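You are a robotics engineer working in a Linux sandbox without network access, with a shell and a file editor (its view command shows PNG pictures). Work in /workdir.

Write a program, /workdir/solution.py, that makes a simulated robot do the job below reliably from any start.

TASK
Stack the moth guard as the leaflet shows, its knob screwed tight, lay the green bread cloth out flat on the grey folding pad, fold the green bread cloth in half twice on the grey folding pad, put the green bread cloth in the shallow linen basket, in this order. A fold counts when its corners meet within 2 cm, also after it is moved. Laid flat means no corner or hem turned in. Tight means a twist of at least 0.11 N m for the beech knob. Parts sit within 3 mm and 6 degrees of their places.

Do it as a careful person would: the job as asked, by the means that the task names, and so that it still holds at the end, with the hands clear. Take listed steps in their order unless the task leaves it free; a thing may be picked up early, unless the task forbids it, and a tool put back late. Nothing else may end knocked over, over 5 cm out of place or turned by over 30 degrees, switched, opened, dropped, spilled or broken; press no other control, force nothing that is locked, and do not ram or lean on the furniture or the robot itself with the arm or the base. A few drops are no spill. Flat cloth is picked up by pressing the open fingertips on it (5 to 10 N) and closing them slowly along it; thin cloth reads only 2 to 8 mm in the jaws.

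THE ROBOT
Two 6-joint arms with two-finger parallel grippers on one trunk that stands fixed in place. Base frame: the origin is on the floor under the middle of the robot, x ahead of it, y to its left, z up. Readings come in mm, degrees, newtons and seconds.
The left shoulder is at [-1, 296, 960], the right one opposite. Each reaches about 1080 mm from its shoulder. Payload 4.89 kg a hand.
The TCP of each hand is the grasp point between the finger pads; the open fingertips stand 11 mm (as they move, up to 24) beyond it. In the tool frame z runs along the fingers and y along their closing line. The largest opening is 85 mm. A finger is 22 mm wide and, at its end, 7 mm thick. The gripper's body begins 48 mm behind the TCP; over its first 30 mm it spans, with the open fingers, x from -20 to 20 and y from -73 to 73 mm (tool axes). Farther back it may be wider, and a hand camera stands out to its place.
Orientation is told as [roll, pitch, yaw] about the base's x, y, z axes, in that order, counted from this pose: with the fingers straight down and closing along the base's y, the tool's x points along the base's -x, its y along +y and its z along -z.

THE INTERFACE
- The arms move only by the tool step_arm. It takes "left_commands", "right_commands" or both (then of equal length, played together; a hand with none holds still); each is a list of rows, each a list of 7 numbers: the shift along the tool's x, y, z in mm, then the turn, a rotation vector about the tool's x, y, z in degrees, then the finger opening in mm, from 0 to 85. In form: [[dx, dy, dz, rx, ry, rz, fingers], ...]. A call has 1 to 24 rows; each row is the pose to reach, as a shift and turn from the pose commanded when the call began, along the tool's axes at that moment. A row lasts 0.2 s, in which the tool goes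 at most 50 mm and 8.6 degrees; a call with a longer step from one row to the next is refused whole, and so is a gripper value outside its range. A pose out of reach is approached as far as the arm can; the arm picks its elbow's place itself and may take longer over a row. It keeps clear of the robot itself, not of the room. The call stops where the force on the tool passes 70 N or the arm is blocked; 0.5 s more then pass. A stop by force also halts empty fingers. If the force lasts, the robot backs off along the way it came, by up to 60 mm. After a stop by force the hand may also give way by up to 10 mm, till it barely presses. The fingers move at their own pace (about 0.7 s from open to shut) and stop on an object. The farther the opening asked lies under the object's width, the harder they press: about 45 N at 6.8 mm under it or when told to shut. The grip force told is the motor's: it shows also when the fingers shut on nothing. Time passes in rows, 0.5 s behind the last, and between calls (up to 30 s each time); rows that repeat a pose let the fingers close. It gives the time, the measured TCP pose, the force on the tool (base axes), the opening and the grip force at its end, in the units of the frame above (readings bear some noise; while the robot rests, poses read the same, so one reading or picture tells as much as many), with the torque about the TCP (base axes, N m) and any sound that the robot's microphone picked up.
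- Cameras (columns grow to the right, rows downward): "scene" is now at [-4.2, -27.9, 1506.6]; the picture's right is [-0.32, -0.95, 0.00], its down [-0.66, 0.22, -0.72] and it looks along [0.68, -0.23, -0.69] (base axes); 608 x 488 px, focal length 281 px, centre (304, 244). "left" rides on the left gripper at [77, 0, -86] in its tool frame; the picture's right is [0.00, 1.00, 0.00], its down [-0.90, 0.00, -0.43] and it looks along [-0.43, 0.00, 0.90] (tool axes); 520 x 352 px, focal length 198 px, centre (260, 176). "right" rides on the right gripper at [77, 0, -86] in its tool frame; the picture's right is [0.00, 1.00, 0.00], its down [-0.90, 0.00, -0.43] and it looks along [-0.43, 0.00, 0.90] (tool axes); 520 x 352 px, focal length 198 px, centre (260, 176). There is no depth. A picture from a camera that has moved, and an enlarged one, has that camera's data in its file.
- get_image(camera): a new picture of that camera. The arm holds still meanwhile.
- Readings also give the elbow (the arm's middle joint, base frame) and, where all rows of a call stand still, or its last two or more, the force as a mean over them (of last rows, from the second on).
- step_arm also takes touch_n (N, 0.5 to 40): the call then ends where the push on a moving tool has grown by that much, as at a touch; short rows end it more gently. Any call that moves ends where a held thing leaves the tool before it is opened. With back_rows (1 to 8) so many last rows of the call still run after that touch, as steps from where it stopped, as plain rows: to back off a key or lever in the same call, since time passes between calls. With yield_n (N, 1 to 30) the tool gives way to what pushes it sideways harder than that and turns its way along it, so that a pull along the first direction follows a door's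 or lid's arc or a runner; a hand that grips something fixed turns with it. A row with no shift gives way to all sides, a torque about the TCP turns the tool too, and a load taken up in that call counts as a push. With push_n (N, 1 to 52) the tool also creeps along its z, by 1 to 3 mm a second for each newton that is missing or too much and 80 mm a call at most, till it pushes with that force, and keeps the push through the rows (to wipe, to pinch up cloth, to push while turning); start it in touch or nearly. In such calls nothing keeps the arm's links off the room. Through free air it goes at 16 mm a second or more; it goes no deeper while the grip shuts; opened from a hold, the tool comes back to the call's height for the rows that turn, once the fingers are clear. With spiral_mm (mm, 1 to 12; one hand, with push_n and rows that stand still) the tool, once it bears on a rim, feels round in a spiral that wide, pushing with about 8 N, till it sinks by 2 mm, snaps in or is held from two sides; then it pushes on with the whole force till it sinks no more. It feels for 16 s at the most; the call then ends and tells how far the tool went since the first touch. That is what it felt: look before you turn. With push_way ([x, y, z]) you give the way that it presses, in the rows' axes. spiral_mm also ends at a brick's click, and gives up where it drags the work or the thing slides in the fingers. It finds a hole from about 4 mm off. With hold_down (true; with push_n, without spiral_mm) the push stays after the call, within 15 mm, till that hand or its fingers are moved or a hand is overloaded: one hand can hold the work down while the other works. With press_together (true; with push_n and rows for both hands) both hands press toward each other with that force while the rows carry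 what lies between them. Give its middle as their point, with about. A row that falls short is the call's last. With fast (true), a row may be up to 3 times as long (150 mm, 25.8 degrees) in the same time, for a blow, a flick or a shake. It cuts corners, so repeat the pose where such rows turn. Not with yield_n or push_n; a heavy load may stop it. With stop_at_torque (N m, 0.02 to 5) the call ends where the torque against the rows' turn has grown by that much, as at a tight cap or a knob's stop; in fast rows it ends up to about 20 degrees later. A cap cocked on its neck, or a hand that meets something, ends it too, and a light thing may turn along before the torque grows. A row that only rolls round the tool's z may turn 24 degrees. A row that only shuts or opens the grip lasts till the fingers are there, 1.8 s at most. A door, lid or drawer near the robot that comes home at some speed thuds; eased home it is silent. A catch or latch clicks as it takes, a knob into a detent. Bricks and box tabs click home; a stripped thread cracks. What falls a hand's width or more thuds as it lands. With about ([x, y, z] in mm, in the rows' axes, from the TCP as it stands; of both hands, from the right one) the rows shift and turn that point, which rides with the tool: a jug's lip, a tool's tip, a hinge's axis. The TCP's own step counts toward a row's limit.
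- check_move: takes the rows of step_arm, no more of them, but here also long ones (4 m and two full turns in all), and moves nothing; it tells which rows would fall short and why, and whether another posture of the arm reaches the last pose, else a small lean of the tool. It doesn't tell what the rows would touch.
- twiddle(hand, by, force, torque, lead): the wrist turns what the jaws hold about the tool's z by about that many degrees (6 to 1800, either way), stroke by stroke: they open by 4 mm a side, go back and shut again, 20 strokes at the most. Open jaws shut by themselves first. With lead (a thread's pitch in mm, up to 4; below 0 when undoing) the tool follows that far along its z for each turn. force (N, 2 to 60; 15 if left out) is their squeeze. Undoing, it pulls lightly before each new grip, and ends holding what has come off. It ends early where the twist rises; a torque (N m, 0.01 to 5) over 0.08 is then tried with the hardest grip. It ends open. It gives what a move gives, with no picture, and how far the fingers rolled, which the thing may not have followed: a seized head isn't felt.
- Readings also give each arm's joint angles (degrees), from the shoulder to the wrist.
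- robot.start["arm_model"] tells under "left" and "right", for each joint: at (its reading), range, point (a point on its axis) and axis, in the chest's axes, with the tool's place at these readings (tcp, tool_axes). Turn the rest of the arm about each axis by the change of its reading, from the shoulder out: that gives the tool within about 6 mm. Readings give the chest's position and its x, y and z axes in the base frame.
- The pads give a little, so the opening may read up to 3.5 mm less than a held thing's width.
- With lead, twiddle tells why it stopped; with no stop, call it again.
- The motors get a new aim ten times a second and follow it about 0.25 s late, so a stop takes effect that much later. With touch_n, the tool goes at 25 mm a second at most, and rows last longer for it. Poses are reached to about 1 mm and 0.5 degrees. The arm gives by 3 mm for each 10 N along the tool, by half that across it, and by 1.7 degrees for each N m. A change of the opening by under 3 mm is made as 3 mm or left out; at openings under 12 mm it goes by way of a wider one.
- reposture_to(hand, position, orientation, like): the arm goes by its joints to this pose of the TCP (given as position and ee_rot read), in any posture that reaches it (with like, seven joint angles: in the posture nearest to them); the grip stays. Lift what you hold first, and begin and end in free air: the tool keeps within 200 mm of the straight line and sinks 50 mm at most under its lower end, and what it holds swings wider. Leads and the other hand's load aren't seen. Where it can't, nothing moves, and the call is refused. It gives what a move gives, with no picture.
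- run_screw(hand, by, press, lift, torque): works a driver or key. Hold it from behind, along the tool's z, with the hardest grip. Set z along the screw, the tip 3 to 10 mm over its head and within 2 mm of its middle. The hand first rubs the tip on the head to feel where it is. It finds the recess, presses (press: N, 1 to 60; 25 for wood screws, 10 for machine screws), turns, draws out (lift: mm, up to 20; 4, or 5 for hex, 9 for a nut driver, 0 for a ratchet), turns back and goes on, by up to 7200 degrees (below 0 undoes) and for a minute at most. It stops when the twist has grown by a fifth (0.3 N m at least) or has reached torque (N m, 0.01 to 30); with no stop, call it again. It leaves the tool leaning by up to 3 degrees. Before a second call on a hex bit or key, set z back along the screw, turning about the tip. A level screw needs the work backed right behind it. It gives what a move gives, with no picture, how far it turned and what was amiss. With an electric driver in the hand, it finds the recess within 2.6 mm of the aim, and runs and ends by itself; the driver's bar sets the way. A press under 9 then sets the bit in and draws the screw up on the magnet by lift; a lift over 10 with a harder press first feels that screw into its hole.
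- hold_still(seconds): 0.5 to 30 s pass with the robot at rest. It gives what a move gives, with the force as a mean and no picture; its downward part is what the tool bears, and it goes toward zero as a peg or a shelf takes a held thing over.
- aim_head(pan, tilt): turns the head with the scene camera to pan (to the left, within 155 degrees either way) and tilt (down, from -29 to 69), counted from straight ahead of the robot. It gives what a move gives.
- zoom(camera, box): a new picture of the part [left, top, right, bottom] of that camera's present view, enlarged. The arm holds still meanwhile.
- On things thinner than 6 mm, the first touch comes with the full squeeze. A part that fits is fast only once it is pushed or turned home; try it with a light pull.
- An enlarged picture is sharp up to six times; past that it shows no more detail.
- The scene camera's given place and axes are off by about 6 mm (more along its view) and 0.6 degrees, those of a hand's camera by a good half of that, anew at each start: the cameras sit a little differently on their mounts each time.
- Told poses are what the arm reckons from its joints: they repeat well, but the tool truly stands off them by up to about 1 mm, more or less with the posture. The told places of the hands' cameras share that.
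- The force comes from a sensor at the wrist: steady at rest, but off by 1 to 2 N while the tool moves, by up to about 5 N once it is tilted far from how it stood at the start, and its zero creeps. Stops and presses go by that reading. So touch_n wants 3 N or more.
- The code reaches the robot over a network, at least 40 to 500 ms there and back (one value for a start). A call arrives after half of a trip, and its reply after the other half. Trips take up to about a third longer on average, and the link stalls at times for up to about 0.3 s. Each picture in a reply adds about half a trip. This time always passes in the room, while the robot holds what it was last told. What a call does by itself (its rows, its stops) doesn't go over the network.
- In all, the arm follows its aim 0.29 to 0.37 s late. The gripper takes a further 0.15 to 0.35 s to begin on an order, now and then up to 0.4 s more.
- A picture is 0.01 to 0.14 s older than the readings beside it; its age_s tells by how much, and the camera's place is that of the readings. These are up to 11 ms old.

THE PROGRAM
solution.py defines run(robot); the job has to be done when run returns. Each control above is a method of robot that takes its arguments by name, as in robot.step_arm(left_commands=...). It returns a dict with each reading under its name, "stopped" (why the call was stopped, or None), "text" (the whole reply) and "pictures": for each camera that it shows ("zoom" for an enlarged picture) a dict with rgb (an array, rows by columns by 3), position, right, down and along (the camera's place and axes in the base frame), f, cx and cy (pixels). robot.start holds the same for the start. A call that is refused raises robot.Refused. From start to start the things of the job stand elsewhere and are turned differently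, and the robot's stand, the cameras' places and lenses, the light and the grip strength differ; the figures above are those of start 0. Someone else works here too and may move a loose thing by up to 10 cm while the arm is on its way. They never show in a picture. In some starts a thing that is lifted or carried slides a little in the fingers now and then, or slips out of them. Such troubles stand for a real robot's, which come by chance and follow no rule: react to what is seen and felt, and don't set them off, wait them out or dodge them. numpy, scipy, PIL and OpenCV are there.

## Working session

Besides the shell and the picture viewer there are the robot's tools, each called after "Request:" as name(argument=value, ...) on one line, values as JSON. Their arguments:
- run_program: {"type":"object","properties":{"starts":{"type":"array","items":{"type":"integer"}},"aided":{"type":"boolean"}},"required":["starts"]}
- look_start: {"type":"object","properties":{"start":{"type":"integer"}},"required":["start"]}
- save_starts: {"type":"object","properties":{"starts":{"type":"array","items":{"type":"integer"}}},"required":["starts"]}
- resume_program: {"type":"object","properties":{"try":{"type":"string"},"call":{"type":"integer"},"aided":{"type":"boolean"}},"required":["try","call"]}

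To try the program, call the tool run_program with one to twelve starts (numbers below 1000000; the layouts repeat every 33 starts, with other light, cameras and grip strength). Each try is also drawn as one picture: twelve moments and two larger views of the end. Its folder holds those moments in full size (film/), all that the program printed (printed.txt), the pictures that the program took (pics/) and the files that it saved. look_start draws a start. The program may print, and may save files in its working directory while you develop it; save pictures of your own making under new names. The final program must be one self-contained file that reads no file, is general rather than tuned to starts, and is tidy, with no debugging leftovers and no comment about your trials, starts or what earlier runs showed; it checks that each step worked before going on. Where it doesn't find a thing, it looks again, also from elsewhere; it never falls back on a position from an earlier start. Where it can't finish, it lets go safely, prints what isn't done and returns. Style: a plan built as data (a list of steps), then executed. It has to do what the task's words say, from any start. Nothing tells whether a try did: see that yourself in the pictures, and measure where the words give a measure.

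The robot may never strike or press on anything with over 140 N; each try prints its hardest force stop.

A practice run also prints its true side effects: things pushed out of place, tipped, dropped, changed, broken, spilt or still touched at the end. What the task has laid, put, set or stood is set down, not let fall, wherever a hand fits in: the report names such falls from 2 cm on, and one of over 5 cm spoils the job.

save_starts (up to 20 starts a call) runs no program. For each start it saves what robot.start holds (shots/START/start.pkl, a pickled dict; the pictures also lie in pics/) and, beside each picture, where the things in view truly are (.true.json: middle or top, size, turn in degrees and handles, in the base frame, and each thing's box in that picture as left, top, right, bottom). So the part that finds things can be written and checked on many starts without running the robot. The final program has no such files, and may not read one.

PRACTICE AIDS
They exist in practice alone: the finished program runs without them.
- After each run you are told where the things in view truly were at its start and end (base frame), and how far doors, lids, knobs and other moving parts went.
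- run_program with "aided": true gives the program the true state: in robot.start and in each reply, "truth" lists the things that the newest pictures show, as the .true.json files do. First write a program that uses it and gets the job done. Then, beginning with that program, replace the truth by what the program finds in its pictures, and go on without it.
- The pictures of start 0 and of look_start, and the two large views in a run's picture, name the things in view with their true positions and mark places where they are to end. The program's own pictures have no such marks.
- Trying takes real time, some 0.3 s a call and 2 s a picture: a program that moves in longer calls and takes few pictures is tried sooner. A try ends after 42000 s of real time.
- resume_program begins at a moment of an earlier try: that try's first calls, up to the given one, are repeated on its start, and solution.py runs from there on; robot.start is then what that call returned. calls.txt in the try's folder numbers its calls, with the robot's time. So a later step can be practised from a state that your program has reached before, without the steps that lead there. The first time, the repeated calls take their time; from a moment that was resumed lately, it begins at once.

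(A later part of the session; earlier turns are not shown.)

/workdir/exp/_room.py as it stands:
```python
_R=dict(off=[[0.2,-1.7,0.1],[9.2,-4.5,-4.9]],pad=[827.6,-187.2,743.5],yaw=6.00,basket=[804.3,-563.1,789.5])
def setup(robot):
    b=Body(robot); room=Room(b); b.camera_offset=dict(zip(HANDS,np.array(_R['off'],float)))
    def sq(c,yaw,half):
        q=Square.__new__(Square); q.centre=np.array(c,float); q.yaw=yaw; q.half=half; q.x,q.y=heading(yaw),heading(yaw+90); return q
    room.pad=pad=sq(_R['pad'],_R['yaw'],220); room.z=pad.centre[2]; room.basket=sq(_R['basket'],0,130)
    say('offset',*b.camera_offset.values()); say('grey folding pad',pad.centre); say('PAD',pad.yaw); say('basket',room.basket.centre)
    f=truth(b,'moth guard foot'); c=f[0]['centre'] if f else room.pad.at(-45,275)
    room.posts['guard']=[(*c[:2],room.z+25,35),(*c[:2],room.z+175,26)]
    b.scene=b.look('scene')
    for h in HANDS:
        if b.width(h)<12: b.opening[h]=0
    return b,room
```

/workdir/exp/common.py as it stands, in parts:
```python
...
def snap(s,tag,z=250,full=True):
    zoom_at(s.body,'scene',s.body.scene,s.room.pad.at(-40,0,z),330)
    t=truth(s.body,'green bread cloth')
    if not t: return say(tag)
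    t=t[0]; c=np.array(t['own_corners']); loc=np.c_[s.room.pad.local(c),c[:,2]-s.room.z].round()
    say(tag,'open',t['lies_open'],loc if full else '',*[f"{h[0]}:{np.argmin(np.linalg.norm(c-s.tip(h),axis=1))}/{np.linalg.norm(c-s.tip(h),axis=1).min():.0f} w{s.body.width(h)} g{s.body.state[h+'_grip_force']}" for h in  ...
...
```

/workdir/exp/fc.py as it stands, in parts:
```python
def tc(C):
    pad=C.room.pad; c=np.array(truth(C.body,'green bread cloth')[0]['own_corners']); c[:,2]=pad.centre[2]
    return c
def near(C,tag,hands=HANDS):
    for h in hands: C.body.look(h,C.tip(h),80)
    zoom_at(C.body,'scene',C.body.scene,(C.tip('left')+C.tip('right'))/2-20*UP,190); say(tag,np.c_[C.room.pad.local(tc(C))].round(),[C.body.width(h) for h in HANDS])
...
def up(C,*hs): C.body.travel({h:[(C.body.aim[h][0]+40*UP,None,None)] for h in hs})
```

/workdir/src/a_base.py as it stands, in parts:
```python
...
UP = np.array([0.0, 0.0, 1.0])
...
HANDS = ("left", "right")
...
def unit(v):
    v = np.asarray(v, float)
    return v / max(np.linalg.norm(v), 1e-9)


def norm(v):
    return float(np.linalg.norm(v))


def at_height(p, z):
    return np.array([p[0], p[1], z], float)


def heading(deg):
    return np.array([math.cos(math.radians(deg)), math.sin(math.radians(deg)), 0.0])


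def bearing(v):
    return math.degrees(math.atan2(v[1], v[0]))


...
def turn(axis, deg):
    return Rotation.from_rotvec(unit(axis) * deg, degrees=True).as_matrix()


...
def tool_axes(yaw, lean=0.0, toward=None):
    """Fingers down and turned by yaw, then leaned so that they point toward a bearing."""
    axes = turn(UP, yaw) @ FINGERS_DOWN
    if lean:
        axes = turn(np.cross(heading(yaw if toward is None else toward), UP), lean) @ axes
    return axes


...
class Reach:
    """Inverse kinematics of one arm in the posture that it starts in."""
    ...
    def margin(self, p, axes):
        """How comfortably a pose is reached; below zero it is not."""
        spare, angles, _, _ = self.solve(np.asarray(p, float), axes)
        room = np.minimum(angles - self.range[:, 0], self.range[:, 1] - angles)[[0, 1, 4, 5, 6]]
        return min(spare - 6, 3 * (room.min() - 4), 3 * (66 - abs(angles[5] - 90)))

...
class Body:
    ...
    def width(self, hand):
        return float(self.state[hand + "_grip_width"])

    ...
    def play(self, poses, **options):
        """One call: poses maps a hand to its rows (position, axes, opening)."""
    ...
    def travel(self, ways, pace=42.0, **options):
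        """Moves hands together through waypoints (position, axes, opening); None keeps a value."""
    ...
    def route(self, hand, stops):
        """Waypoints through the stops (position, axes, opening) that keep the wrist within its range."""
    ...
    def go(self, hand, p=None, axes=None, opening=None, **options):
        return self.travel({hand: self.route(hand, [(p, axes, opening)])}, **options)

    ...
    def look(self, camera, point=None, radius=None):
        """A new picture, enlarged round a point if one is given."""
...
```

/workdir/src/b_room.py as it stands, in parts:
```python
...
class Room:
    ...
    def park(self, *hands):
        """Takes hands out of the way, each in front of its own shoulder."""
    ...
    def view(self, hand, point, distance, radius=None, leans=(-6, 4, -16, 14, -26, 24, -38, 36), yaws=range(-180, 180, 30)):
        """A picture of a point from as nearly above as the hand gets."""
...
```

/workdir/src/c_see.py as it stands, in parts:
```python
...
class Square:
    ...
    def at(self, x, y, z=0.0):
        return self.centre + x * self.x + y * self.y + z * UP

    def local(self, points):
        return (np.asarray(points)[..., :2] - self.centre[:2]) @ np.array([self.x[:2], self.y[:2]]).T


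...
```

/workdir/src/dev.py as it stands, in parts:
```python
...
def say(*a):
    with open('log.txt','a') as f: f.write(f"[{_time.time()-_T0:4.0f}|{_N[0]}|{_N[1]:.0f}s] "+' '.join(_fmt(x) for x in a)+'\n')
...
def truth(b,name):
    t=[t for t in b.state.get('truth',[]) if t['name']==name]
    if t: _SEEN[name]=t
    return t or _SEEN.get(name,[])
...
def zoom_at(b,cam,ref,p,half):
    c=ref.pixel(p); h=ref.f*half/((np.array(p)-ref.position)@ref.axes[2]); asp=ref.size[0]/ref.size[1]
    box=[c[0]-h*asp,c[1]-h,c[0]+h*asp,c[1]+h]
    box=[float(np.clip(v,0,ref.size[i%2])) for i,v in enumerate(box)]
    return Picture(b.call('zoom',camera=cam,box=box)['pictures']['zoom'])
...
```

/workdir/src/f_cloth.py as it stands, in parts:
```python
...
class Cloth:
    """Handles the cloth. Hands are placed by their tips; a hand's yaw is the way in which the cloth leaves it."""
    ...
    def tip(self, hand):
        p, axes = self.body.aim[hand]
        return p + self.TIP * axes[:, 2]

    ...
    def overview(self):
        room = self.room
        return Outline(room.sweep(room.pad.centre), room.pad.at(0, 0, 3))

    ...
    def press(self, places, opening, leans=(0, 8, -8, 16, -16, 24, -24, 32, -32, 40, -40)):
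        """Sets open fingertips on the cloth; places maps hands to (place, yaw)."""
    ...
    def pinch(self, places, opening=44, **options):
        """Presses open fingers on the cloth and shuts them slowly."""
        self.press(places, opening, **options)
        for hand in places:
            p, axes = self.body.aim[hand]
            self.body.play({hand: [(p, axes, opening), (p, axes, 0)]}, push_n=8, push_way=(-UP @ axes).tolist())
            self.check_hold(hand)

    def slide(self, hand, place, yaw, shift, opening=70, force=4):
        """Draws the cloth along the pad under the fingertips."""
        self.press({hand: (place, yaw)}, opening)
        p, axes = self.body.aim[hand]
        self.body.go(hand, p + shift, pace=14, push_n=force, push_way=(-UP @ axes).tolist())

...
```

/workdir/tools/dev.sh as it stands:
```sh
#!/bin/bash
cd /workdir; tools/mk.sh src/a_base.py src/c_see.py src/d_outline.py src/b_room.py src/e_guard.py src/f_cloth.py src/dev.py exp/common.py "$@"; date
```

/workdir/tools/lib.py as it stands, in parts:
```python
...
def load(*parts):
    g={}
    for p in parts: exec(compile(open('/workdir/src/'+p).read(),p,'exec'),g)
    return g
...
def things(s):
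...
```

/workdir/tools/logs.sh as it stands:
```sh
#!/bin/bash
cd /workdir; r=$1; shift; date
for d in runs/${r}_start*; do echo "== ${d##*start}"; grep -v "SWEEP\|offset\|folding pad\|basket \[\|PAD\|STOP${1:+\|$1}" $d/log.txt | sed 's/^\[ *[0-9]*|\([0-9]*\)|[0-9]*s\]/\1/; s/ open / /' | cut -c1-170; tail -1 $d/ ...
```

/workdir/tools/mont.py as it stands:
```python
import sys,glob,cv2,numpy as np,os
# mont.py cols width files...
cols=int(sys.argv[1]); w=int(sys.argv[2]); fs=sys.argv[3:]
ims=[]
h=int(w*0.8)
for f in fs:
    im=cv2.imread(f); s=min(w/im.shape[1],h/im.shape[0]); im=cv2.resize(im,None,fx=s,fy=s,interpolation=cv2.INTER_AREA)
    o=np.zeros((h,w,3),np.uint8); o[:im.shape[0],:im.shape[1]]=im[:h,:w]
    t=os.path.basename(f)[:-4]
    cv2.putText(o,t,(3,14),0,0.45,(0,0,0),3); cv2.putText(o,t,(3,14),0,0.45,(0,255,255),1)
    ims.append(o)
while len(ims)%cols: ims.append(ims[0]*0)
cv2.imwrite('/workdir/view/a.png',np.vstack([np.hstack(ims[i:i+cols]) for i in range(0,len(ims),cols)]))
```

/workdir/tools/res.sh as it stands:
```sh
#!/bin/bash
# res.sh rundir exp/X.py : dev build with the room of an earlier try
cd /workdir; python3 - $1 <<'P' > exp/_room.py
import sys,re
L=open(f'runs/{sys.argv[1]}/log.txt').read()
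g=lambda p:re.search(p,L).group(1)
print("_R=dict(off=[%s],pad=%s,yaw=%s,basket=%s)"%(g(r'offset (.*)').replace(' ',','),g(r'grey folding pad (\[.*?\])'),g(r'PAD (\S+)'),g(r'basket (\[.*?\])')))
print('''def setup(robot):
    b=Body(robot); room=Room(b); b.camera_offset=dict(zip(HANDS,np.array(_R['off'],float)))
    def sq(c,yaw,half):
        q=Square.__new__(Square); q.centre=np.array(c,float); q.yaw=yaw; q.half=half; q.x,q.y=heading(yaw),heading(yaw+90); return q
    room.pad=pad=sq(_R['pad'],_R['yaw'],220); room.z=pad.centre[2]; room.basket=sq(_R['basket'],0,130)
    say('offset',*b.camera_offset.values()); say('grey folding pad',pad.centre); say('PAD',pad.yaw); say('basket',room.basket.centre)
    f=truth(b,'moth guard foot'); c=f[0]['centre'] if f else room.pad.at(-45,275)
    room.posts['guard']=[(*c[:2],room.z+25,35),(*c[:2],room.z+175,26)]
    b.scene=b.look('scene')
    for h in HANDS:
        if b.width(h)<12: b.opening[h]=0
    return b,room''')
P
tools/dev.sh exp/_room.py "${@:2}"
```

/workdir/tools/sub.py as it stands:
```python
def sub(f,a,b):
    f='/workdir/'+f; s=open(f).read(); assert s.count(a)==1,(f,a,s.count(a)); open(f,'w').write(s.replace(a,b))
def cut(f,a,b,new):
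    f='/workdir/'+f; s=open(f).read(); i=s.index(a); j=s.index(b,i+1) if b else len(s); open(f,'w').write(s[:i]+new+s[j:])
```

View /workdir/view/a.png

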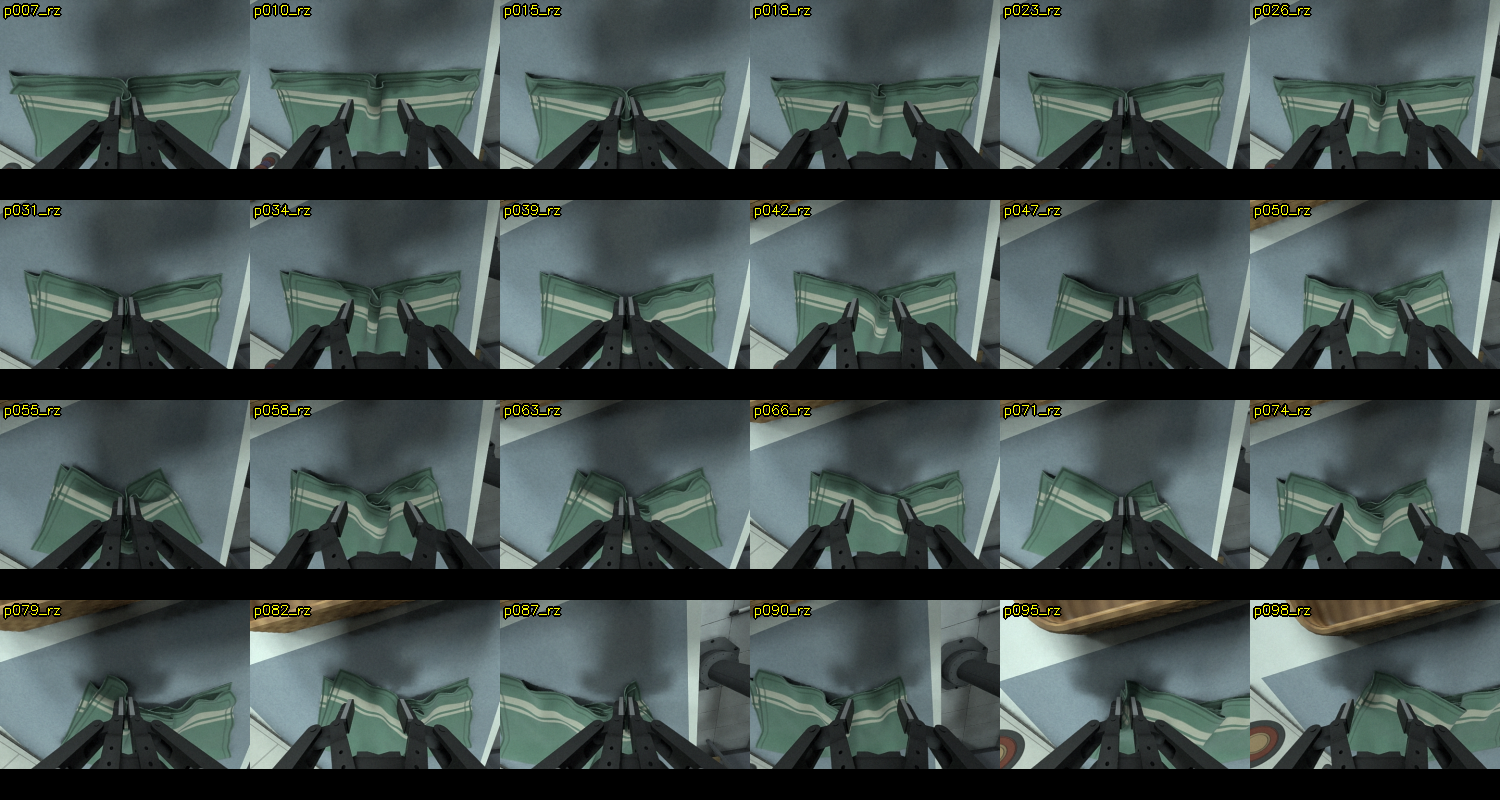

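```bash
cd /workdir
cat > exp/f3.py <<'P'
def midfold(C,mid,yaw,halfw,op=60,end=30,leans=(8,0,16,24,32)):
    b,room,pad=C.body,C.room,C.room.pad
    C.splay={h:90 for h in HANDS}
    C.pinch({h:(mid+s*halfw*heading(yaw+90),yaw-90*s) for h,s in C.SIDES.items()},op,leans=leans); near(C,'pinched')
    poses={h:b.aim[h] for h in HANDS}; mid=(C.tip('left')+C.tip('right'))/2
    def way(stops,**k):
        R=turn(UP,pad.yaw-yaw)
        b.travel({h:[(pad.at(x,0,z)+R@(p-mid),R@axes,None) for x,z in stops] for h,(p,axes) in poses.items()},**k)
    x0=pad.local(mid)[0]
    way([(x0,190),(-275,190),(-275,100)],pace=30); near(C,'hang',())
    way([(-200,90),(-80,30),(end,10)],pace=22); near(C,'laid')
    b.travel({h:[(None,None,30)] for h in HANDS}); near(C,'open')
    way([(end+45,12),(end+45,70)],pace=20); near(C,'brushed')
def run(robot):
    b,room=setup(robot); C=Cloth(room); pad=room.pad
    snap(C,'start',0); c=tc(C); a,z=(c[0]+c[1])/2,(c[2]+c[3])/2; yaw=bearing(z-a)
    C.slide('right',(a+z)/2+87*heading(yaw+90)-140*heading(yaw),yaw,-60*pad.x); snap(C,'slid',0)
    c=tc(C); a,z=(c[0]+c[1])/2,(c[2]+c[3])/2; yaw=bearing(z-a)
    midfold(C,z-177*heading(yaw)+87*heading(yaw+90),yaw,66)
    room.park('left'); C.overview(); snap(C,'FOLD2',0)
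    c=tc(C); mid=c.mean(0)+89*pad.x+89*pad.y
    C.press({'right':(mid,pad.yaw+45)},85); p,axes=b.aim['right']
    b.go('right',p+(room.basket.centre-mid)@pad.x*pad.x,turn(UP,-90)@axes,pace=14,push_n=4); up(C,'right'); snap(C,'turned',0); b.look('right')
    c=tc(C); e=-pad.y; grip=c.mean(0)+89*pad.x+(178-30+4)*e
    C.pinch({'right':(grip,pad.yaw)},60); near(C,'pinched',['right'])
    p,axes=b.aim['right']; off=p-at_height(C.tip('right'),room.z); B=at_height(room.basket.centre,room.z)+off
    for st in([(-190,70),(-100,75)],[(0,75)],[(85,60)],[(85,18)]):
        b.travel({'right':[(B+s*e+z*UP,None,None) for s,z in st]},pace=20); zoom_at(b,'scene',b.scene,C.tip('right')-60*e,170); b.look('right',C.tip('right')-50*e,130)
    b.travel({'right':[(None,None,30),(b.aim['right'][0]+150*UP,None,None)]},pace=20)
    room.view('right',room.basket.centre,350,150); snap(C,'basket',0)
P
tools/res.sh 019_start12 exp/fc.py exp/f3.py
```

```text
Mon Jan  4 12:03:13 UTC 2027
```

Request:
resume_program(try="024_start12", call=144, aided=true)

```text
start 12: the program crashed; ended at 305 s after 28 calls; force stops 0; side effects: lc cloth is still touched; picture: runs/026_start12/film.png
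truly, at the start (base frame, mm): moth guard foot middle [800.0, 90.0, 821.0], turned 15.0 degrees; cedar ring middle [627.0, 226.0, 758.0], turned -84.0 degrees; lavender capsule middle [785.0, 207.0, 762.0], turned -174.0 degrees; cedar ring middle [634.0, 146.0, 758.0], turned -84.0 degrees; lavender capsule middle [860.0, 249.0, 762.0], turned -84.0 degrees; cedar ring middle [706.0, 234.0, 758.0], turned -84.0 degrees; lavender capsule middle [897.0, 163.0, 762.0], turned -91.0 degrees; cedar ring middle [597.0, 65.0, 755.0], turned -109.0 degrees; beech knob middle [887.0, 79.0, 763.0], turned 101.0 degrees; green bread cloth middle [745.0, -182.0, 772.0], its own corners [[836.0, -133.0, 749.0], [761.0, -247.0, 744.0], [649.0, -241.0, 744.0], [786.0, -118.0, 767.0]], 20% lying open; grey folding pad top [826.0, -188.0, 743.0], turned -84.0 degrees; basket top [805.0, -564.0, 748.0], turned -88.0 degrees; moth guard board middle [751.0, 157.0, 747.0], turned -84.0 degrees; shallow linen basket middle [805.0, -564.0, 767.0], turned -88.0 degrees
truly, at the end (base frame, mm): moth guard foot middle [800.0, 90.0, 821.0], turned 15.0 degrees; cedar ring middle [627.0, 226.0, 758.0], turned -84.0 degrees; lavender capsule middle [785.0, 207.0, 762.0], turned -174.0 degrees; cedar ring middle [634.0, 146.0, 758.0], turned -84.0 degrees; lavender capsule middle [860.0, 249.0, 762.0], turned -84.0 degrees; cedar ring middle [706.0, 234.0, 758.0], turned -84.0 degrees; lavender capsule middle [897.0, 163.0, 762.0], turned -91.0 degrees; cedar ring middle [597.0, 65.0, 755.0], turned -109.0 degrees; beech knob middle [887.0, 79.0, 763.0], turned 101.0 degrees; green bread cloth middle [764.0, -182.0, 749.0], its own corners [[643.0, -228.0, 752.0], [711.0, -289.0,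 744.0], [736.0, -308.0, 749.0], [627.0, -188.0, 750.0]], 31% lying open; grey folding pad top [826.0, -188.0, 743.0], turned -84.0 degrees; moth guard leaflet middle [1127.0, -154.0, 876.0], turned -74.0 degrees; moth guard board middle [751.0, 157.0, 747.0], turned -84.0 degrees; shallow linen basket middle [805.0, -564.0, 767.0], turned -88.0 degrees
Traceback (most recent call last):
  File "solution.py", line 1478, in run
    midfold(C,z-177*heading(yaw)+87*heading(yaw+90),yaw,66)
    ~~~~~~~^^^^^^^^^^^^^^^^^^^^^^^^^^^^^^^^^^^^^^^^^^^^^^^^
  File "solution.py", line 1472, in midfold
    way([(end+45,12),(end+45,70)],pace=20); near(C,'brushed')
    ~~~^^^^^^^^^^^^^^^^^^^^^^^^^^^^^^^^^^^
  File "solution.py", line 1467, in way
    b.travel({h:[(pad.at(x,0,z)+R@(p-mid),R@axes,None) for x,z in stops] for h,(p,axes) in poses.items()},**k)
    ~~~~~~~~^^^^^^^^^^^^^^^^^^^^^^^^^^^^^^^^^^^^^^^^^^^^^^^^^^^^^^^^^^^^^^^^^^^^^^^^^^^^^^^^^^^^^^^^^^^^^^^^^^
  File "solution.py", line 265, in travel
    raise Miss("a hand did not reach its place")
<run_path>.Miss: a hand did not reach its place
```

```bash
cd /workdir && tools/logs.sh 026; python3 tools/mont.py 5 300 runs/026_start12/p*_sz.png $(ls runs/026_start12/p*_rz.png | tail -1)
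```

```text
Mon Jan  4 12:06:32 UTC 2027
== 12
2 start 0.51 [[-229,-22,0],[-220,-18,2],[106,-129,4],[109,-146,0]]
6 slid 0.51 [[-273,-24,-30],[-270,-20,-20],[54,-124,4],[58,-142,0]]
15 pinched [[-263,-32],[-259,-27],[34,-113],[38,-132]] [4.8,12.7]
17 hang [[-321,50],[-271,-68],[-266,-99],[-296,54]] [4.3,12.7]
18 SHORT left hand out of reach, approa row 17 (row 17: joint 3 at its end (1 is at the shoulder); short by 7.0 mm and 0.0 degrees)
21 laid [[-189,-6],[-135,-80],[-112,-104],[-197,36]] [4.8,12.7]
25 [[-193,-10],[-138,-81],[-116,-104],[-201,33]] [30.5,29.5]
26 SHORT left hand out of reach, approa row 1 (row 1: joint 3 at its end (1 is at the shoulder); short by 16.0 mm and 0.0 degrees)
[ 160|26|305s
```

View /workdir/view/a.png

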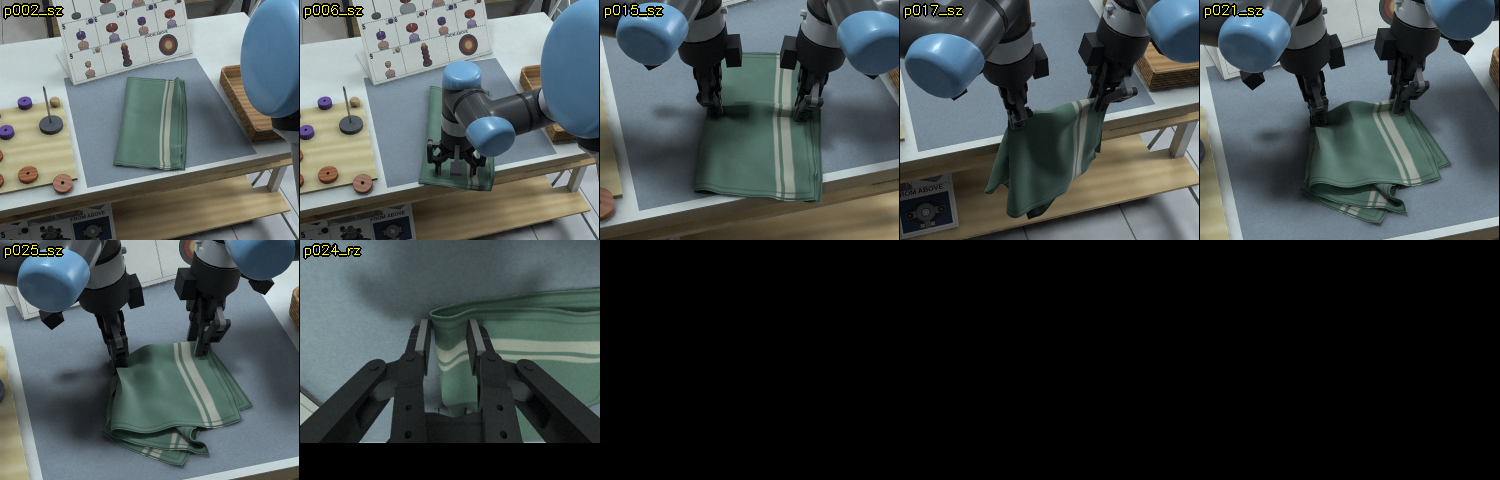

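```bash
cd /workdir
python3 - <<'P'
import sys; sys.path.insert(0,'tools')
from sub import *
sub('exp/f3.py',"op=60,end=30,","op=70,end=-20,")
sub('exp/f3.py',"pad.at(x,0,z)+R","pad.at(x,40,z)+R")
sub('exp/f3.py',"grip=c.mean(0)+89*pad.x+(178-30+4)*e","grip=c.mean(0)+89*pad.x+(178-38+4)*e")
sub('exp/f3.py',"(grip,pad.yaw)},60)","(grip,pad.yaw)},76)")
sub('exp/f3.py',"    c=tc(C); mid=c.mean(0)+89","    if np.ptp(tc(C),axis=0).max()>50: return\n    c=tc(C); mid=c.mean(0)+89")
open('exp/common.py','a').write('''def guarded(f):
    def g(robot):
        try: f(robot)
        except Miss as e: say('MISS',str(e)[:90])
    return g
''')
sub('exp/f3.py',"def run(","@guarded\ndef run(")
P
tools/res.sh 019_start12 exp/fc.py exp/f3.py
```

```text
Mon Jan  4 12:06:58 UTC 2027
```

Request:
resume_program(try="024_start12", call=144, aided=true)

```text
start 12: the program ran to its end; ended at 317 s after 37 calls; force stops 0; side effects: none; picture: runs/027_start12/film.png
truly, at the start (base frame, mm): moth guard foot middle [800.0, 90.0, 821.0], turned 15.0 degrees; cedar ring middle [627.0, 226.0, 758.0], turned -84.0 degrees; lavender capsule middle [785.0, 207.0, 762.0], turned -174.0 degrees; cedar ring middle [634.0, 146.0, 758.0], turned -84.0 degrees; lavender capsule middle [860.0, 249.0, 762.0], turned -84.0 degrees; cedar ring middle [706.0, 234.0, 758.0], turned -84.0 degrees; lavender capsule middle [897.0, 163.0, 762.0], turned -91.0 degrees; cedar ring middle [597.0, 65.0, 755.0], turned -109.0 degrees; beech knob middle [887.0, 79.0, 763.0], turned 101.0 degrees; green bread cloth middle [745.0, -182.0, 772.0], its own corners [[836.0, -133.0, 749.0], [761.0, -247.0, 744.0], [649.0, -241.0, 744.0], [786.0, -118.0, 767.0]], 20% lying open; grey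 folding pad top [826.0, -188.0, 743.0], turned -84.0 degrees; basket top [805.0, -564.0, 748.0], turned -88.0 degrees; moth guard board middle [751.0, 157.0, 747.0], turned -84.0 degrees; shallow linen basket middle [805.0, -564.0, 767.0], turned -88.0 degrees
truly, at the end (base frame, mm): moth guard foot middle [800.0, 90.0, 821.0], turned 15.0 degrees; cedar ring middle [627.0, 226.0, 758.0], turned -84.0 degrees; lavender capsule middle [785.0, 207.0, 762.0], turned -174.0 degrees; cedar ring middle [634.0, 146.0, 758.0], turned -84.0 degrees; lavender capsule middle [860.0, 249.0, 762.0], turned -84.0 degrees; cedar ring middle [706.0, 234.0, 758.0], turned -84.0 degrees; lavender capsule middle [897.0, 163.0, 762.0], turned -91.0 degrees; cedar ring middle [597.0, 65.0, 755.0], turned -109.0 degrees; beech knob middle [887.0, 79.0, 763.0], turned 101.0 degrees; green bread cloth middle [739.0, -167.0, 748.0], its own corners [[641.0, -254.0, 746.0], [700.0, -265.0, 744.0], [683.0, -265.0, 744.0], [637.0, -244.0, 745.0]], 28% lying open; grey folding pad top [826.0, -188.0, 743.0], turned -84.0 degrees; basket top [805.0, -564.0, 748.0], turned -88.0 degrees; moth guard leaflet middle [1127.0, -154.0, 876.0], turned -74.0 degrees
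```

```bash
cd /workdir && tools/logs.sh 027; python3 tools/mont.py 5 300 runs/027_start12/p*_sz.png $(ls runs/027_start12/p*_rz.png | tail -1)
```

```text
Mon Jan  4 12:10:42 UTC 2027
== 12
2 start 0.51 [[-229,-22,0],[-220,-18,2],[106,-129,4],[109,-146,0]]
6 slid 0.51 [[-274,-24,-28],[-271,-20,-20],[53,-124,4],[58,-142,0]]
15 pinched [[-261,-28],[-254,-22],[17,-123],[42,-125]] [4.1,10.1]
17 hang [[-275,-56],[-276,-40],[-269,-66],[-268,-47]] [3.6,4.1]
21 laid [[-184,-56],[-172,-51],[-141,-68],[-185,-46]] [4.1,4.1]
25 [[-195,-48],[-182,-43],[-152,-62],[-195,-37]] [30,30]
29 brushed [[-193,-47],[-135,-64],[-152,-62],[-195,-37]] [30,30]
35 FOLD2 0.28 [[-193,-47,2],[-135,-64,0],[-152,-62,0],[-195,-37,2]]
[ 197|35|316s
```

View /workdir/view/a.png

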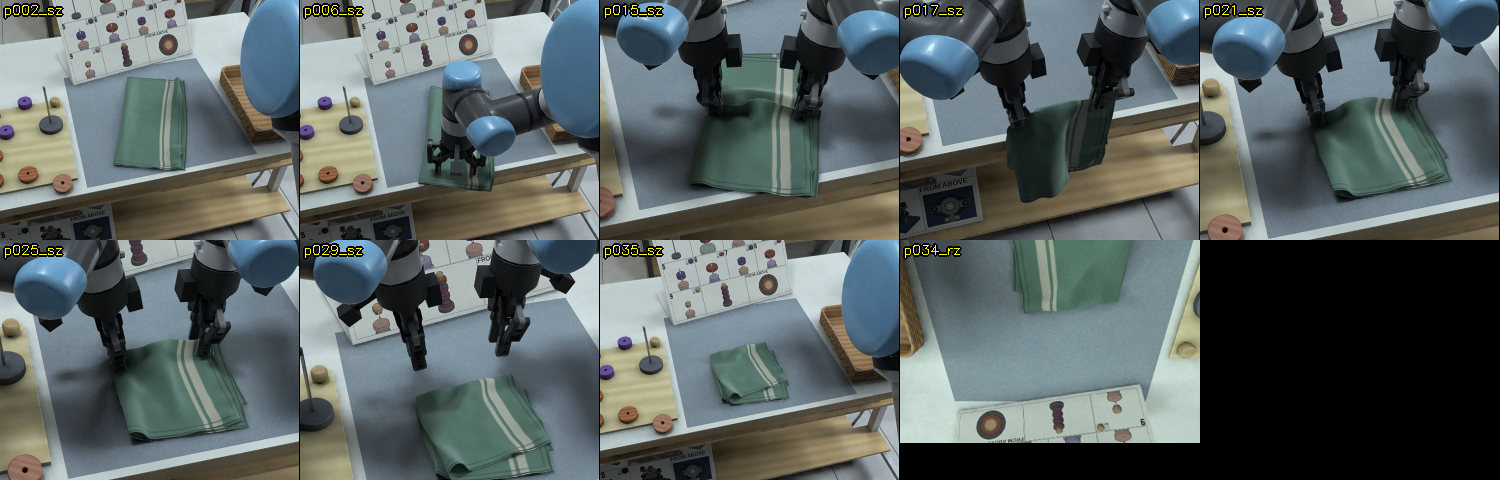

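```bash
cd /workdir
cat > exp/f2.py <<'P'
@guarded
def run(robot):
    b,room=setup(robot); C=Cloth(room); pad=room.pad
    snap(C,'start',0); c=tc(C); a,z=(c[0]+c[1])/2,(c[2]+c[3])/2; yaw=bearing(z-a)
    C.slide('right',(a+z)/2+87*heading(yaw+90)+140*heading(yaw),yaw,35*pad.x); snap(C,'slid',0)
    for k,(d,rim,F,ins) in enumerate([(46,6,8,22),(46,6,8,22),(40,6,8,22),(52,6,8,22),(52,6,8,22),(40,6,8,22),(46,6,12,22),(46,6,5,22),(46,20,8,22),(46,6,8,32),(76,6,8,22),(76,6,8,22)]):
      try:
        c=tc(C); own,oth=(c[:2],c[2:]) if k%2==0 else (c[2:],c[:2]); u=unit(oth.mean(0)-own.mean(0)); yaw=bearing(c[3]+c[2]-c[0]-c[1])+90; v=heading(yaw)
        op=d+rim; p0=u*((own@u).min()+op/2-rim)+v*((own@v).mean()+ins)
        room.over=lambda h,p,axes,o: [(at_height(b.aim[h][0],max(b.aim[h][0][2],room.z+55)),None,None)]+b.route(h,[(p+10*UP,axes,o),(p-10*UP,None,None)])
        C.press({'right':(p0,yaw)},op)
        p,axes=b.aim['right']; t0=b.state['time_s']
        b.play({'right':[(p,axes,op),(p,axes,0)]},push_n=F); dt=b.state['time_s']-t0; w=b.width('right'); g=b.state['right_grip_force']
        b.travel({'right':[(p+3*UP,None,None),(None,None,None),(None,None,None),(p+70*UP+20*u,None,None)]})
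        b.look('right',C.tip('right'),70); T=np.array(truth(b,'green bread cloth')[0]['own_corners']); T=T[:2] if k%2==0 else T[2:]
        say(d,rim,F,ins,'off',np.ptp(own@u).round(),np.ptp(own@v).round(),'w',w,b.width('right'),'g',g,'z',(T[:,2]-room.z).round())
        b.travel({'right':[(p+8*UP+8*u,None,None),(None,None,40),(None,None,None),(p+40*UP,None,None)]}); b.look('right',C.tip('right')-30*UP,70)
      except Miss as e: say('MISS',str(e)[:50])
P
tools/res.sh 019_start12 exp/fc.py exp/f2.py
```

```text
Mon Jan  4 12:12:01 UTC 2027
```

Request:
resume_program(try="024_start12", call=144, aided=true)

```text
start 12: the program ran to its end; ended at 417 s after 86 calls; force stops 0; side effects: none; picture: runs/028_start12/film.png
truly, at the start (base frame, mm): moth guard foot middle [800.0, 90.0, 821.0], turned 15.0 degrees; cedar ring middle [627.0, 226.0, 758.0], turned -84.0 degrees; lavender capsule middle [785.0, 207.0, 762.0], turned -174.0 degrees; cedar ring middle [634.0, 146.0, 758.0], turned -84.0 degrees; lavender capsule middle [860.0, 249.0, 762.0], turned -84.0 degrees; cedar ring middle [706.0, 234.0, 758.0], turned -84.0 degrees; lavender capsule middle [897.0, 163.0, 762.0], turned -91.0 degrees; cedar ring middle [597.0, 65.0, 755.0], turned -109.0 degrees; beech knob middle [887.0, 79.0, 763.0], turned 101.0 degrees; green bread cloth middle [745.0, -182.0, 772.0], its own corners [[836.0, -133.0, 749.0], [761.0, -247.0, 744.0], [649.0, -241.0, 744.0], [786.0, -118.0, 767.0]], 20% lying open; grey folding pad top [826.0, -188.0, 743.0], turned -84.0 degrees; basket top [805.0, -564.0, 748.0], turned -88.0 degrees; moth guard board middle [751.0, 157.0, 747.0], turned -84.0 degrees; shallow linen basket middle [805.0, -564.0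, 767.0], turned -88.0 degrees
truly, at the end (base frame, mm): moth guard foot middle [800.0, 90.0, 821.0], turned 15.0 degrees; cedar ring middle [627.0, 226.0, 758.0], turned -84.0 degrees; lavender capsule middle [785.0, 207.0, 762.0], turned -174.0 degrees; cedar ring middle [634.0, 146.0, 758.0], turned -84.0 degrees; lavender capsule middle [860.0, 249.0, 762.0], turned -84.0 degrees; cedar ring middle [706.0, 234.0, 758.0], turned -84.0 degrees; lavender capsule middle [897.0, 163.0, 762.0], turned -91.0 degrees; cedar ring middle [597.0, 65.0, 755.0], turned -109.0 degrees; beech knob middle [887.0, 79.0, 763.0], turned 101.0 degrees; green bread cloth middle [828.0, -276.0, 748.0], its own corners [[651.0, -340.0, 744.0], [657.0, -344.0, 745.0], [961.0, -368.0, 745.0], [937.0, -363.0, 744.0]], 44% lying open; grey folding pad top [826.0, -188.0, 743.0], turned -84.0 degrees; moth guard leaflet middle [1127.0, -154.0, 876.0], turned -74.0 degrees; shallow linen basket middle [805.0, -564.0, 767.0], turned -88.0 degrees
```

```bash
cd /workdir && tools/logs.sh 028; python3 tools/mont.py 6 250 runs/028_start12/p*_rz.png
```

```text
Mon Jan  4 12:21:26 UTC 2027
== 12
2 start 0.51 [[-229,-22,0],[-220,-18,2],[106,-129,4],[109,-146,0]]
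5 SHORT right hand out of reach, appro row 3 (row 3: joint 3 at its end (1 is at the shoulder); short by 4.0 mm and 0.0 degrees)
6 slid 0.52 [[-205,-29,0],[-195,-24,2],[135,-129,4],[138,-146,0]]
7 SHORT right hand out of reach, appro row 1 (row 1: joint 3 at its end (1 is at the shoulder); short by 13.0 mm and 0.0 degrees)
7 MISS a hand did not reach its place
12 46 6 8 22 off 9.00 16.00 w 12.70 12.70 g 27.70 z [80,0]
19 40 6 8 22 off 8.00 8.00 w 6.70 1.90 g 4.80 z [0,60]
26 52 6 8 22 off 10.00 3.00 w 12.00 11.50 g 27.50 z [92,0]
33 52 6 8 22 off 38.00 10.00 w 4.10 4.10 g 29.50 z [68,72]
40 40 6 8 22 off 11.00 5.00 w 1.70 1.70 g 30.10 z [70,0]
47 46 6 12 22 off 31.00 3.00 w 3.60 3.10 g 30.20 z [64,90]
54 46 6 5 22 off 14.00 1.00 w 3.60 3.60 g 29.30 z [92,64]
61 46 20 8 22 off 15.00 8.00 w 7.90 3.10 g 5.30 z [62,88]
68 46 6 8 32 off 11.00 1.00 w 4.80 4.10 g 6.10 z [94,62]
75 76 6 8 22 off 19.00 10.00 w 4.10 3.60 g 29.70 z [76,74]
82 76 6 8 22 off 7.00 12.00 w 6.50 4.80 g 10.30 z [68,50]
[ 525|82|414s
```

View /workdir/view/a.png

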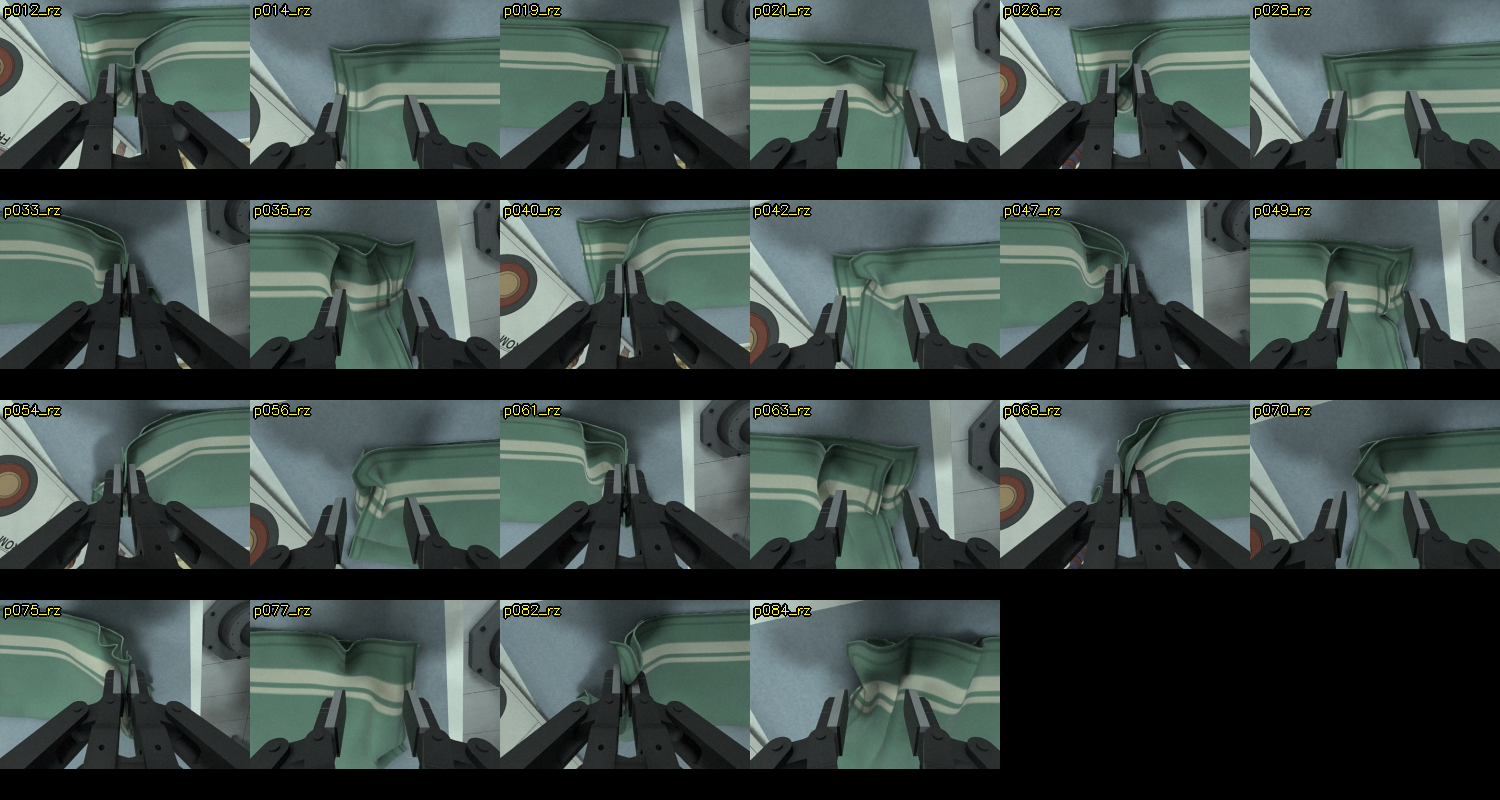

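```bash
cd /workdir
cat > /tmp/r.py <<'P'
import sys; sys.path.insert(0,'/workdir/tools')
from lib import *
g=load('a_base.py'); globals().update(g)
st=pickle.load(open('/workdir/shots/0/start.pkl','rb'))
R={h:Reach(st['arm_model'][h],np.array(st['chest position'])) for h in HANDS}
print(R['right'].range.tolist(),R['right'].base,R['right'].upper,R['right'].fore,R['right'].offset,R['right'].hand,R['right'].wrist)
pads=[]
for s in range(33):
    T=things(s)
    if 'grey folding pad' in T: p=T['grey folding pad'][0]; pads.append((np.array(p['top']),p['yaw']+90))
pickle.dump(pads,open('/workdir/view/pads.pkl','wb')); print(len(pads))
for h in HANDS:
  for y in (-120,0,120):
    for lean in (50,65,80,90):
        out=[]
        for bear in (-75,-60,-45,-30,-15,0,15,30,45,60,75):
            m=[]
            for c,yaw in pads:
                tip=c-240*heading(yaw)+y*heading(yaw+90)
                m.append(max(R[h].margin(tip-20*a[:,2],a) for a in (tool_axes(yaw+bear+q,lean,yaw+bear) for q in(90,-90))))
            out.append(int(min(m)))
        print(h[0],y,lean,out)
P
python3 /tmp/r.py
```

```text
[[-170.0, 170.0], [-95.0, 112.0], [0.0, 0.0], [2.0, 164.0], [-66.0, 273.0], [-170.0, 170.0], [-175.0, 175.0]] [  60.  -419.9  960. ] 424.98051638185865 392.0080888640374 133.9891213673729 242.0072 100.04757856713955
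16
l -120 50 [15, 18, 8, -12, -40, -75, -115, -165, -220, -273, -317]
l -120 65 [13, 17, 5, -20, -54, -89, -124, -180, -253, -319, -370]
l -120 80 [-15, -8, -22, -53, -96, -140, -154, -209, -303, -369, -419]
l -120 90 [-46, -38, -52, -85, -135, -195, -260, -286, -349, -404, -448]
l 0 50 [102, 113, 110, 96, 68, 35, -2, -49, -104, -158, -203]
l 0 65 [75, 93, 90, 83, 53, 18, -14, -62, -135, -202, -255]
l 0 80 [58, 65, 62, 51, 11, -33, -55, -85, -183, -253, -305]
l 0 90 [35, 41, 38, 19, -27, -85, -149, -169, -233, -289, -336]
l 120 50 [83, 119, 137, 134, 107, 75, 54, 48, 10, -44, -92]
l 120 65 [49, 97, 95, 104, 82, 39, 10, 3, -16, -86, -142]
l 120 80 [25, 43, 39, 49, 66, 14, -28, -41, -63, -137, -194]
l 120 90 [19, 11, 9, 19, 36, 8, -41, -71, -119, -177, -226]
r -120 50 [48, 55, 79, 56, 32, 39, 70, 51, 48, 48, 52]
r -120 65 [3, 10, 34, -16, -47, -43, 8, 4, 3, 3, 16]
r -120 80 [-41, -29, -22, -67, -98, -100, -58, -41, -41, -38, -9]
r -120 90 [-71, -43, -59, -93, -121, -130, -111, -78, -71, -55, -15]
r 0 50 [48, 48, 60, 87, 59, 38, 47, 66, 49, 48, 48]
r 0 65 [3, 3, 17, 27, -13, -41, -35, 20, 3, 3, 3]
r 0 80 [-41, -41, -19, -27, -65, -92, -93, -48, -41, -41, -36]
r 0 90 [-71, -70, -29, -57, -90, -116, -123, -105, -74, -69, -52]
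r 120 50 [48, 48, 51, 68, 99, 75, 62, 75, 65, 49, 48]
r 120 65 [7, 3, 5, 28, 32, 1, -15, -5, 21, 3, 3]
r 120 80 [-27, -41, -38, -2, -22, -51, -70, -66, -26, -41, -41]
r 120 90 [-37, -71, -59, -21, -52, -77, -96, -98, -80, -69, -69]
```

View /workdir/runs/027_start12/film.png

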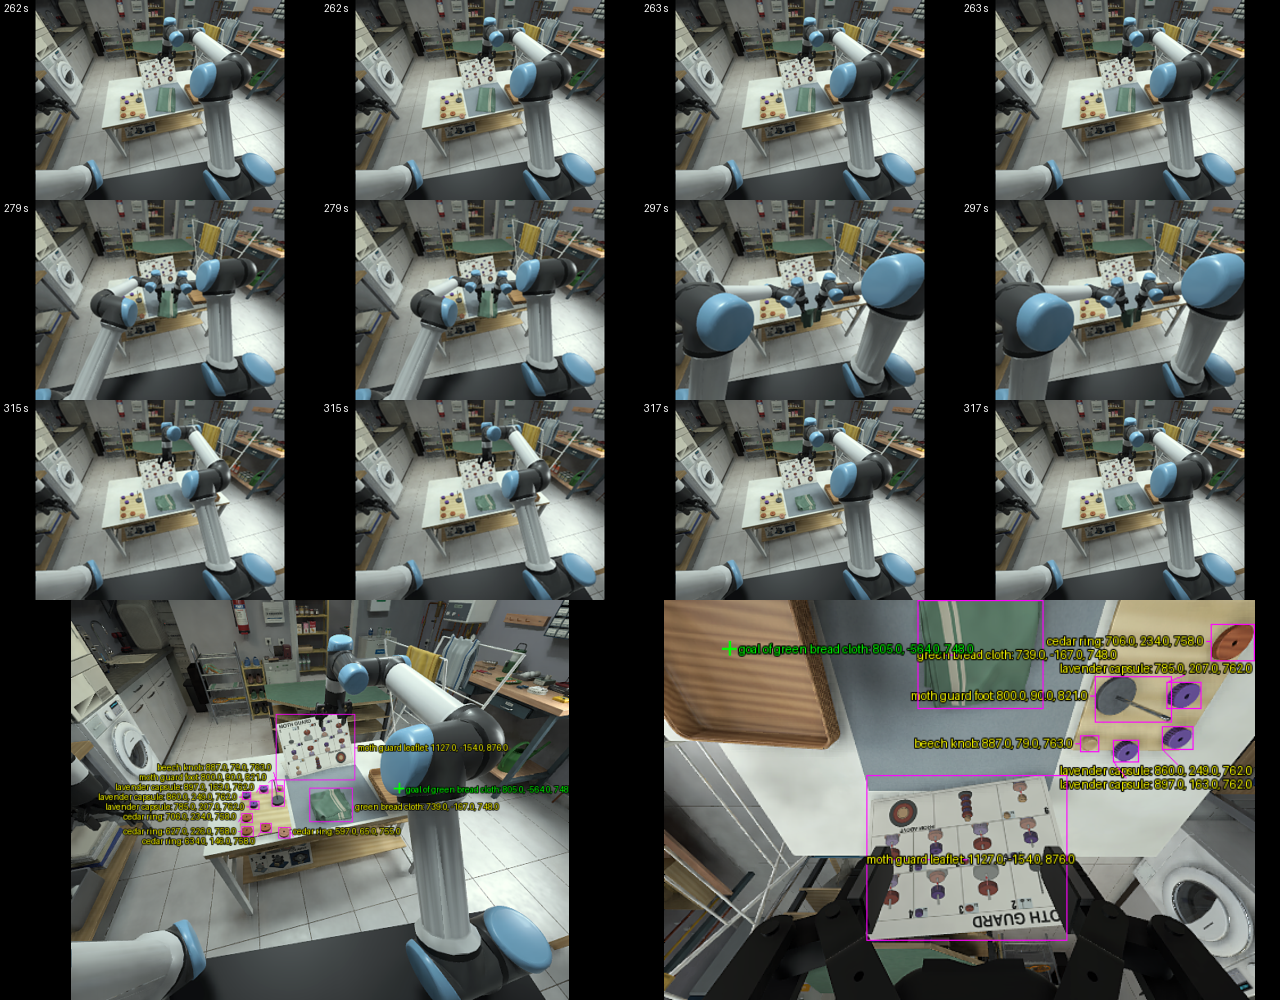

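```bash
cd /workdir && cat > /tmp/r.py <<'P'
import sys; sys.path.insert(0,'/workdir/tools')
from lib import *
g=load('a_base.py'); globals().update(g)
st=pickle.load(open('/workdir/shots/0/start.pkl','rb'))
R={h:Reach(st['arm_model'][h],np.array(st['chest position'])) for h in HANDS}
pads=[]
for s in range(33):
    T=things(s)
    if 'grey folding pad' in T: p=T['grey folding pad'][0]; pads.append((np.array(p['top']),p['yaw']+90,s))
    elif 'moth guard board' in T:
        t=T['moth guard board'][0]; yaw=t['yaw']+90; pads.append((np.array(t['centre'])+heading(yaw)*45-heading(yaw+90)*346-4*UP,yaw,s))
pickle.dump(pads,open('/workdir/view/pads.pkl','wb')); print(len(pads))
print(sorted((int(norm((c-R['left'].base)[:2])),s) for c,y,s in pads))
for h,x,y,z in (('left',45,150,170),('left',0,150,170),('left',-180,150,10),('left',-275,150,370),('right',-275,-180,370),('right',-275,0,250),('right',-300,-165,-20),('right',-300,0,-20)):
        out=[]
        for lean in range(0,80,10):
            m=[]
            for c,yaw,s in pads:
                tip=c+x*heading(yaw)+y*heading(yaw+90)+z*UP; a=tool_axes(yaw+(-90 if h=='left' else 90),lean,yaw)
                m.append(R[h].margin(tip-20*a[:,2],a))
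            out.append((int(min(m)),int((np.array(m)<0).sum())))
        print(h[0],x,y,z,out)
P
python3 /tmp/r.py
```

```text
29
[(959, 5), (978, 12), (992, 3), (995, 28), (1001, 24), (1005, 8), (1023, 16), (1032, 29), (1036, 1), (1039, 27), (1041, 7), (1045, 25), (1046, 32), (1047, 21), (1050, 22), (1051, 20), (1053, 26), (1058, 6), (1062, 14), (1069, 18), (1069, 30), (1070, 10), (1070, 11), (1074, 23), (1078, 17), (1083, 2), (1087, 0), (1092, 13), (1097, 4)]
l 45 150 170 [(-132, 29), (-93, 27), (-57, 22), (-27, 9), (-3, 1), (12, 0), (17, 0), (11, 0)]
l 0 150 170 [(-96, 27), (-58, 22), (-25, 9), (4, 0), (27, 0), (42, 0), (47, 0), (40, 0)]
l -180 150 10 [(54, 0), (83, 0), (108, 0), (127, 0), (107, 0), (83, 0), (61, 0), (42, 0)]
l -275 150 370 [(5, 0), (34, 0), (63, 0), (91, 0), (99, 0), (73, 0), (48, 0), (26, 0)]
r -275 -180 370 [(143, 0), (135, 0), (128, 0), (122, 0), (111, 0), (83, 0), (53, 0), (20, 0)]
r -275 0 250 [(198, 0), (190, 0), (181, 0), (171, 0), (159, 0), (146, 0), (132, 0), (73, 0)]
r -300 -165 -20 [(143, 0), (134, 0), (126, 0), (119, 0), (28, 0), (-48, 4), (-98, 17), (-125, 28)]
r -300 0 -20 [(198, 0), (190, 0), (180, 0), (126, 0), (45, 0), (-25, 5), (-76, 18), (-112, 28)]
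```

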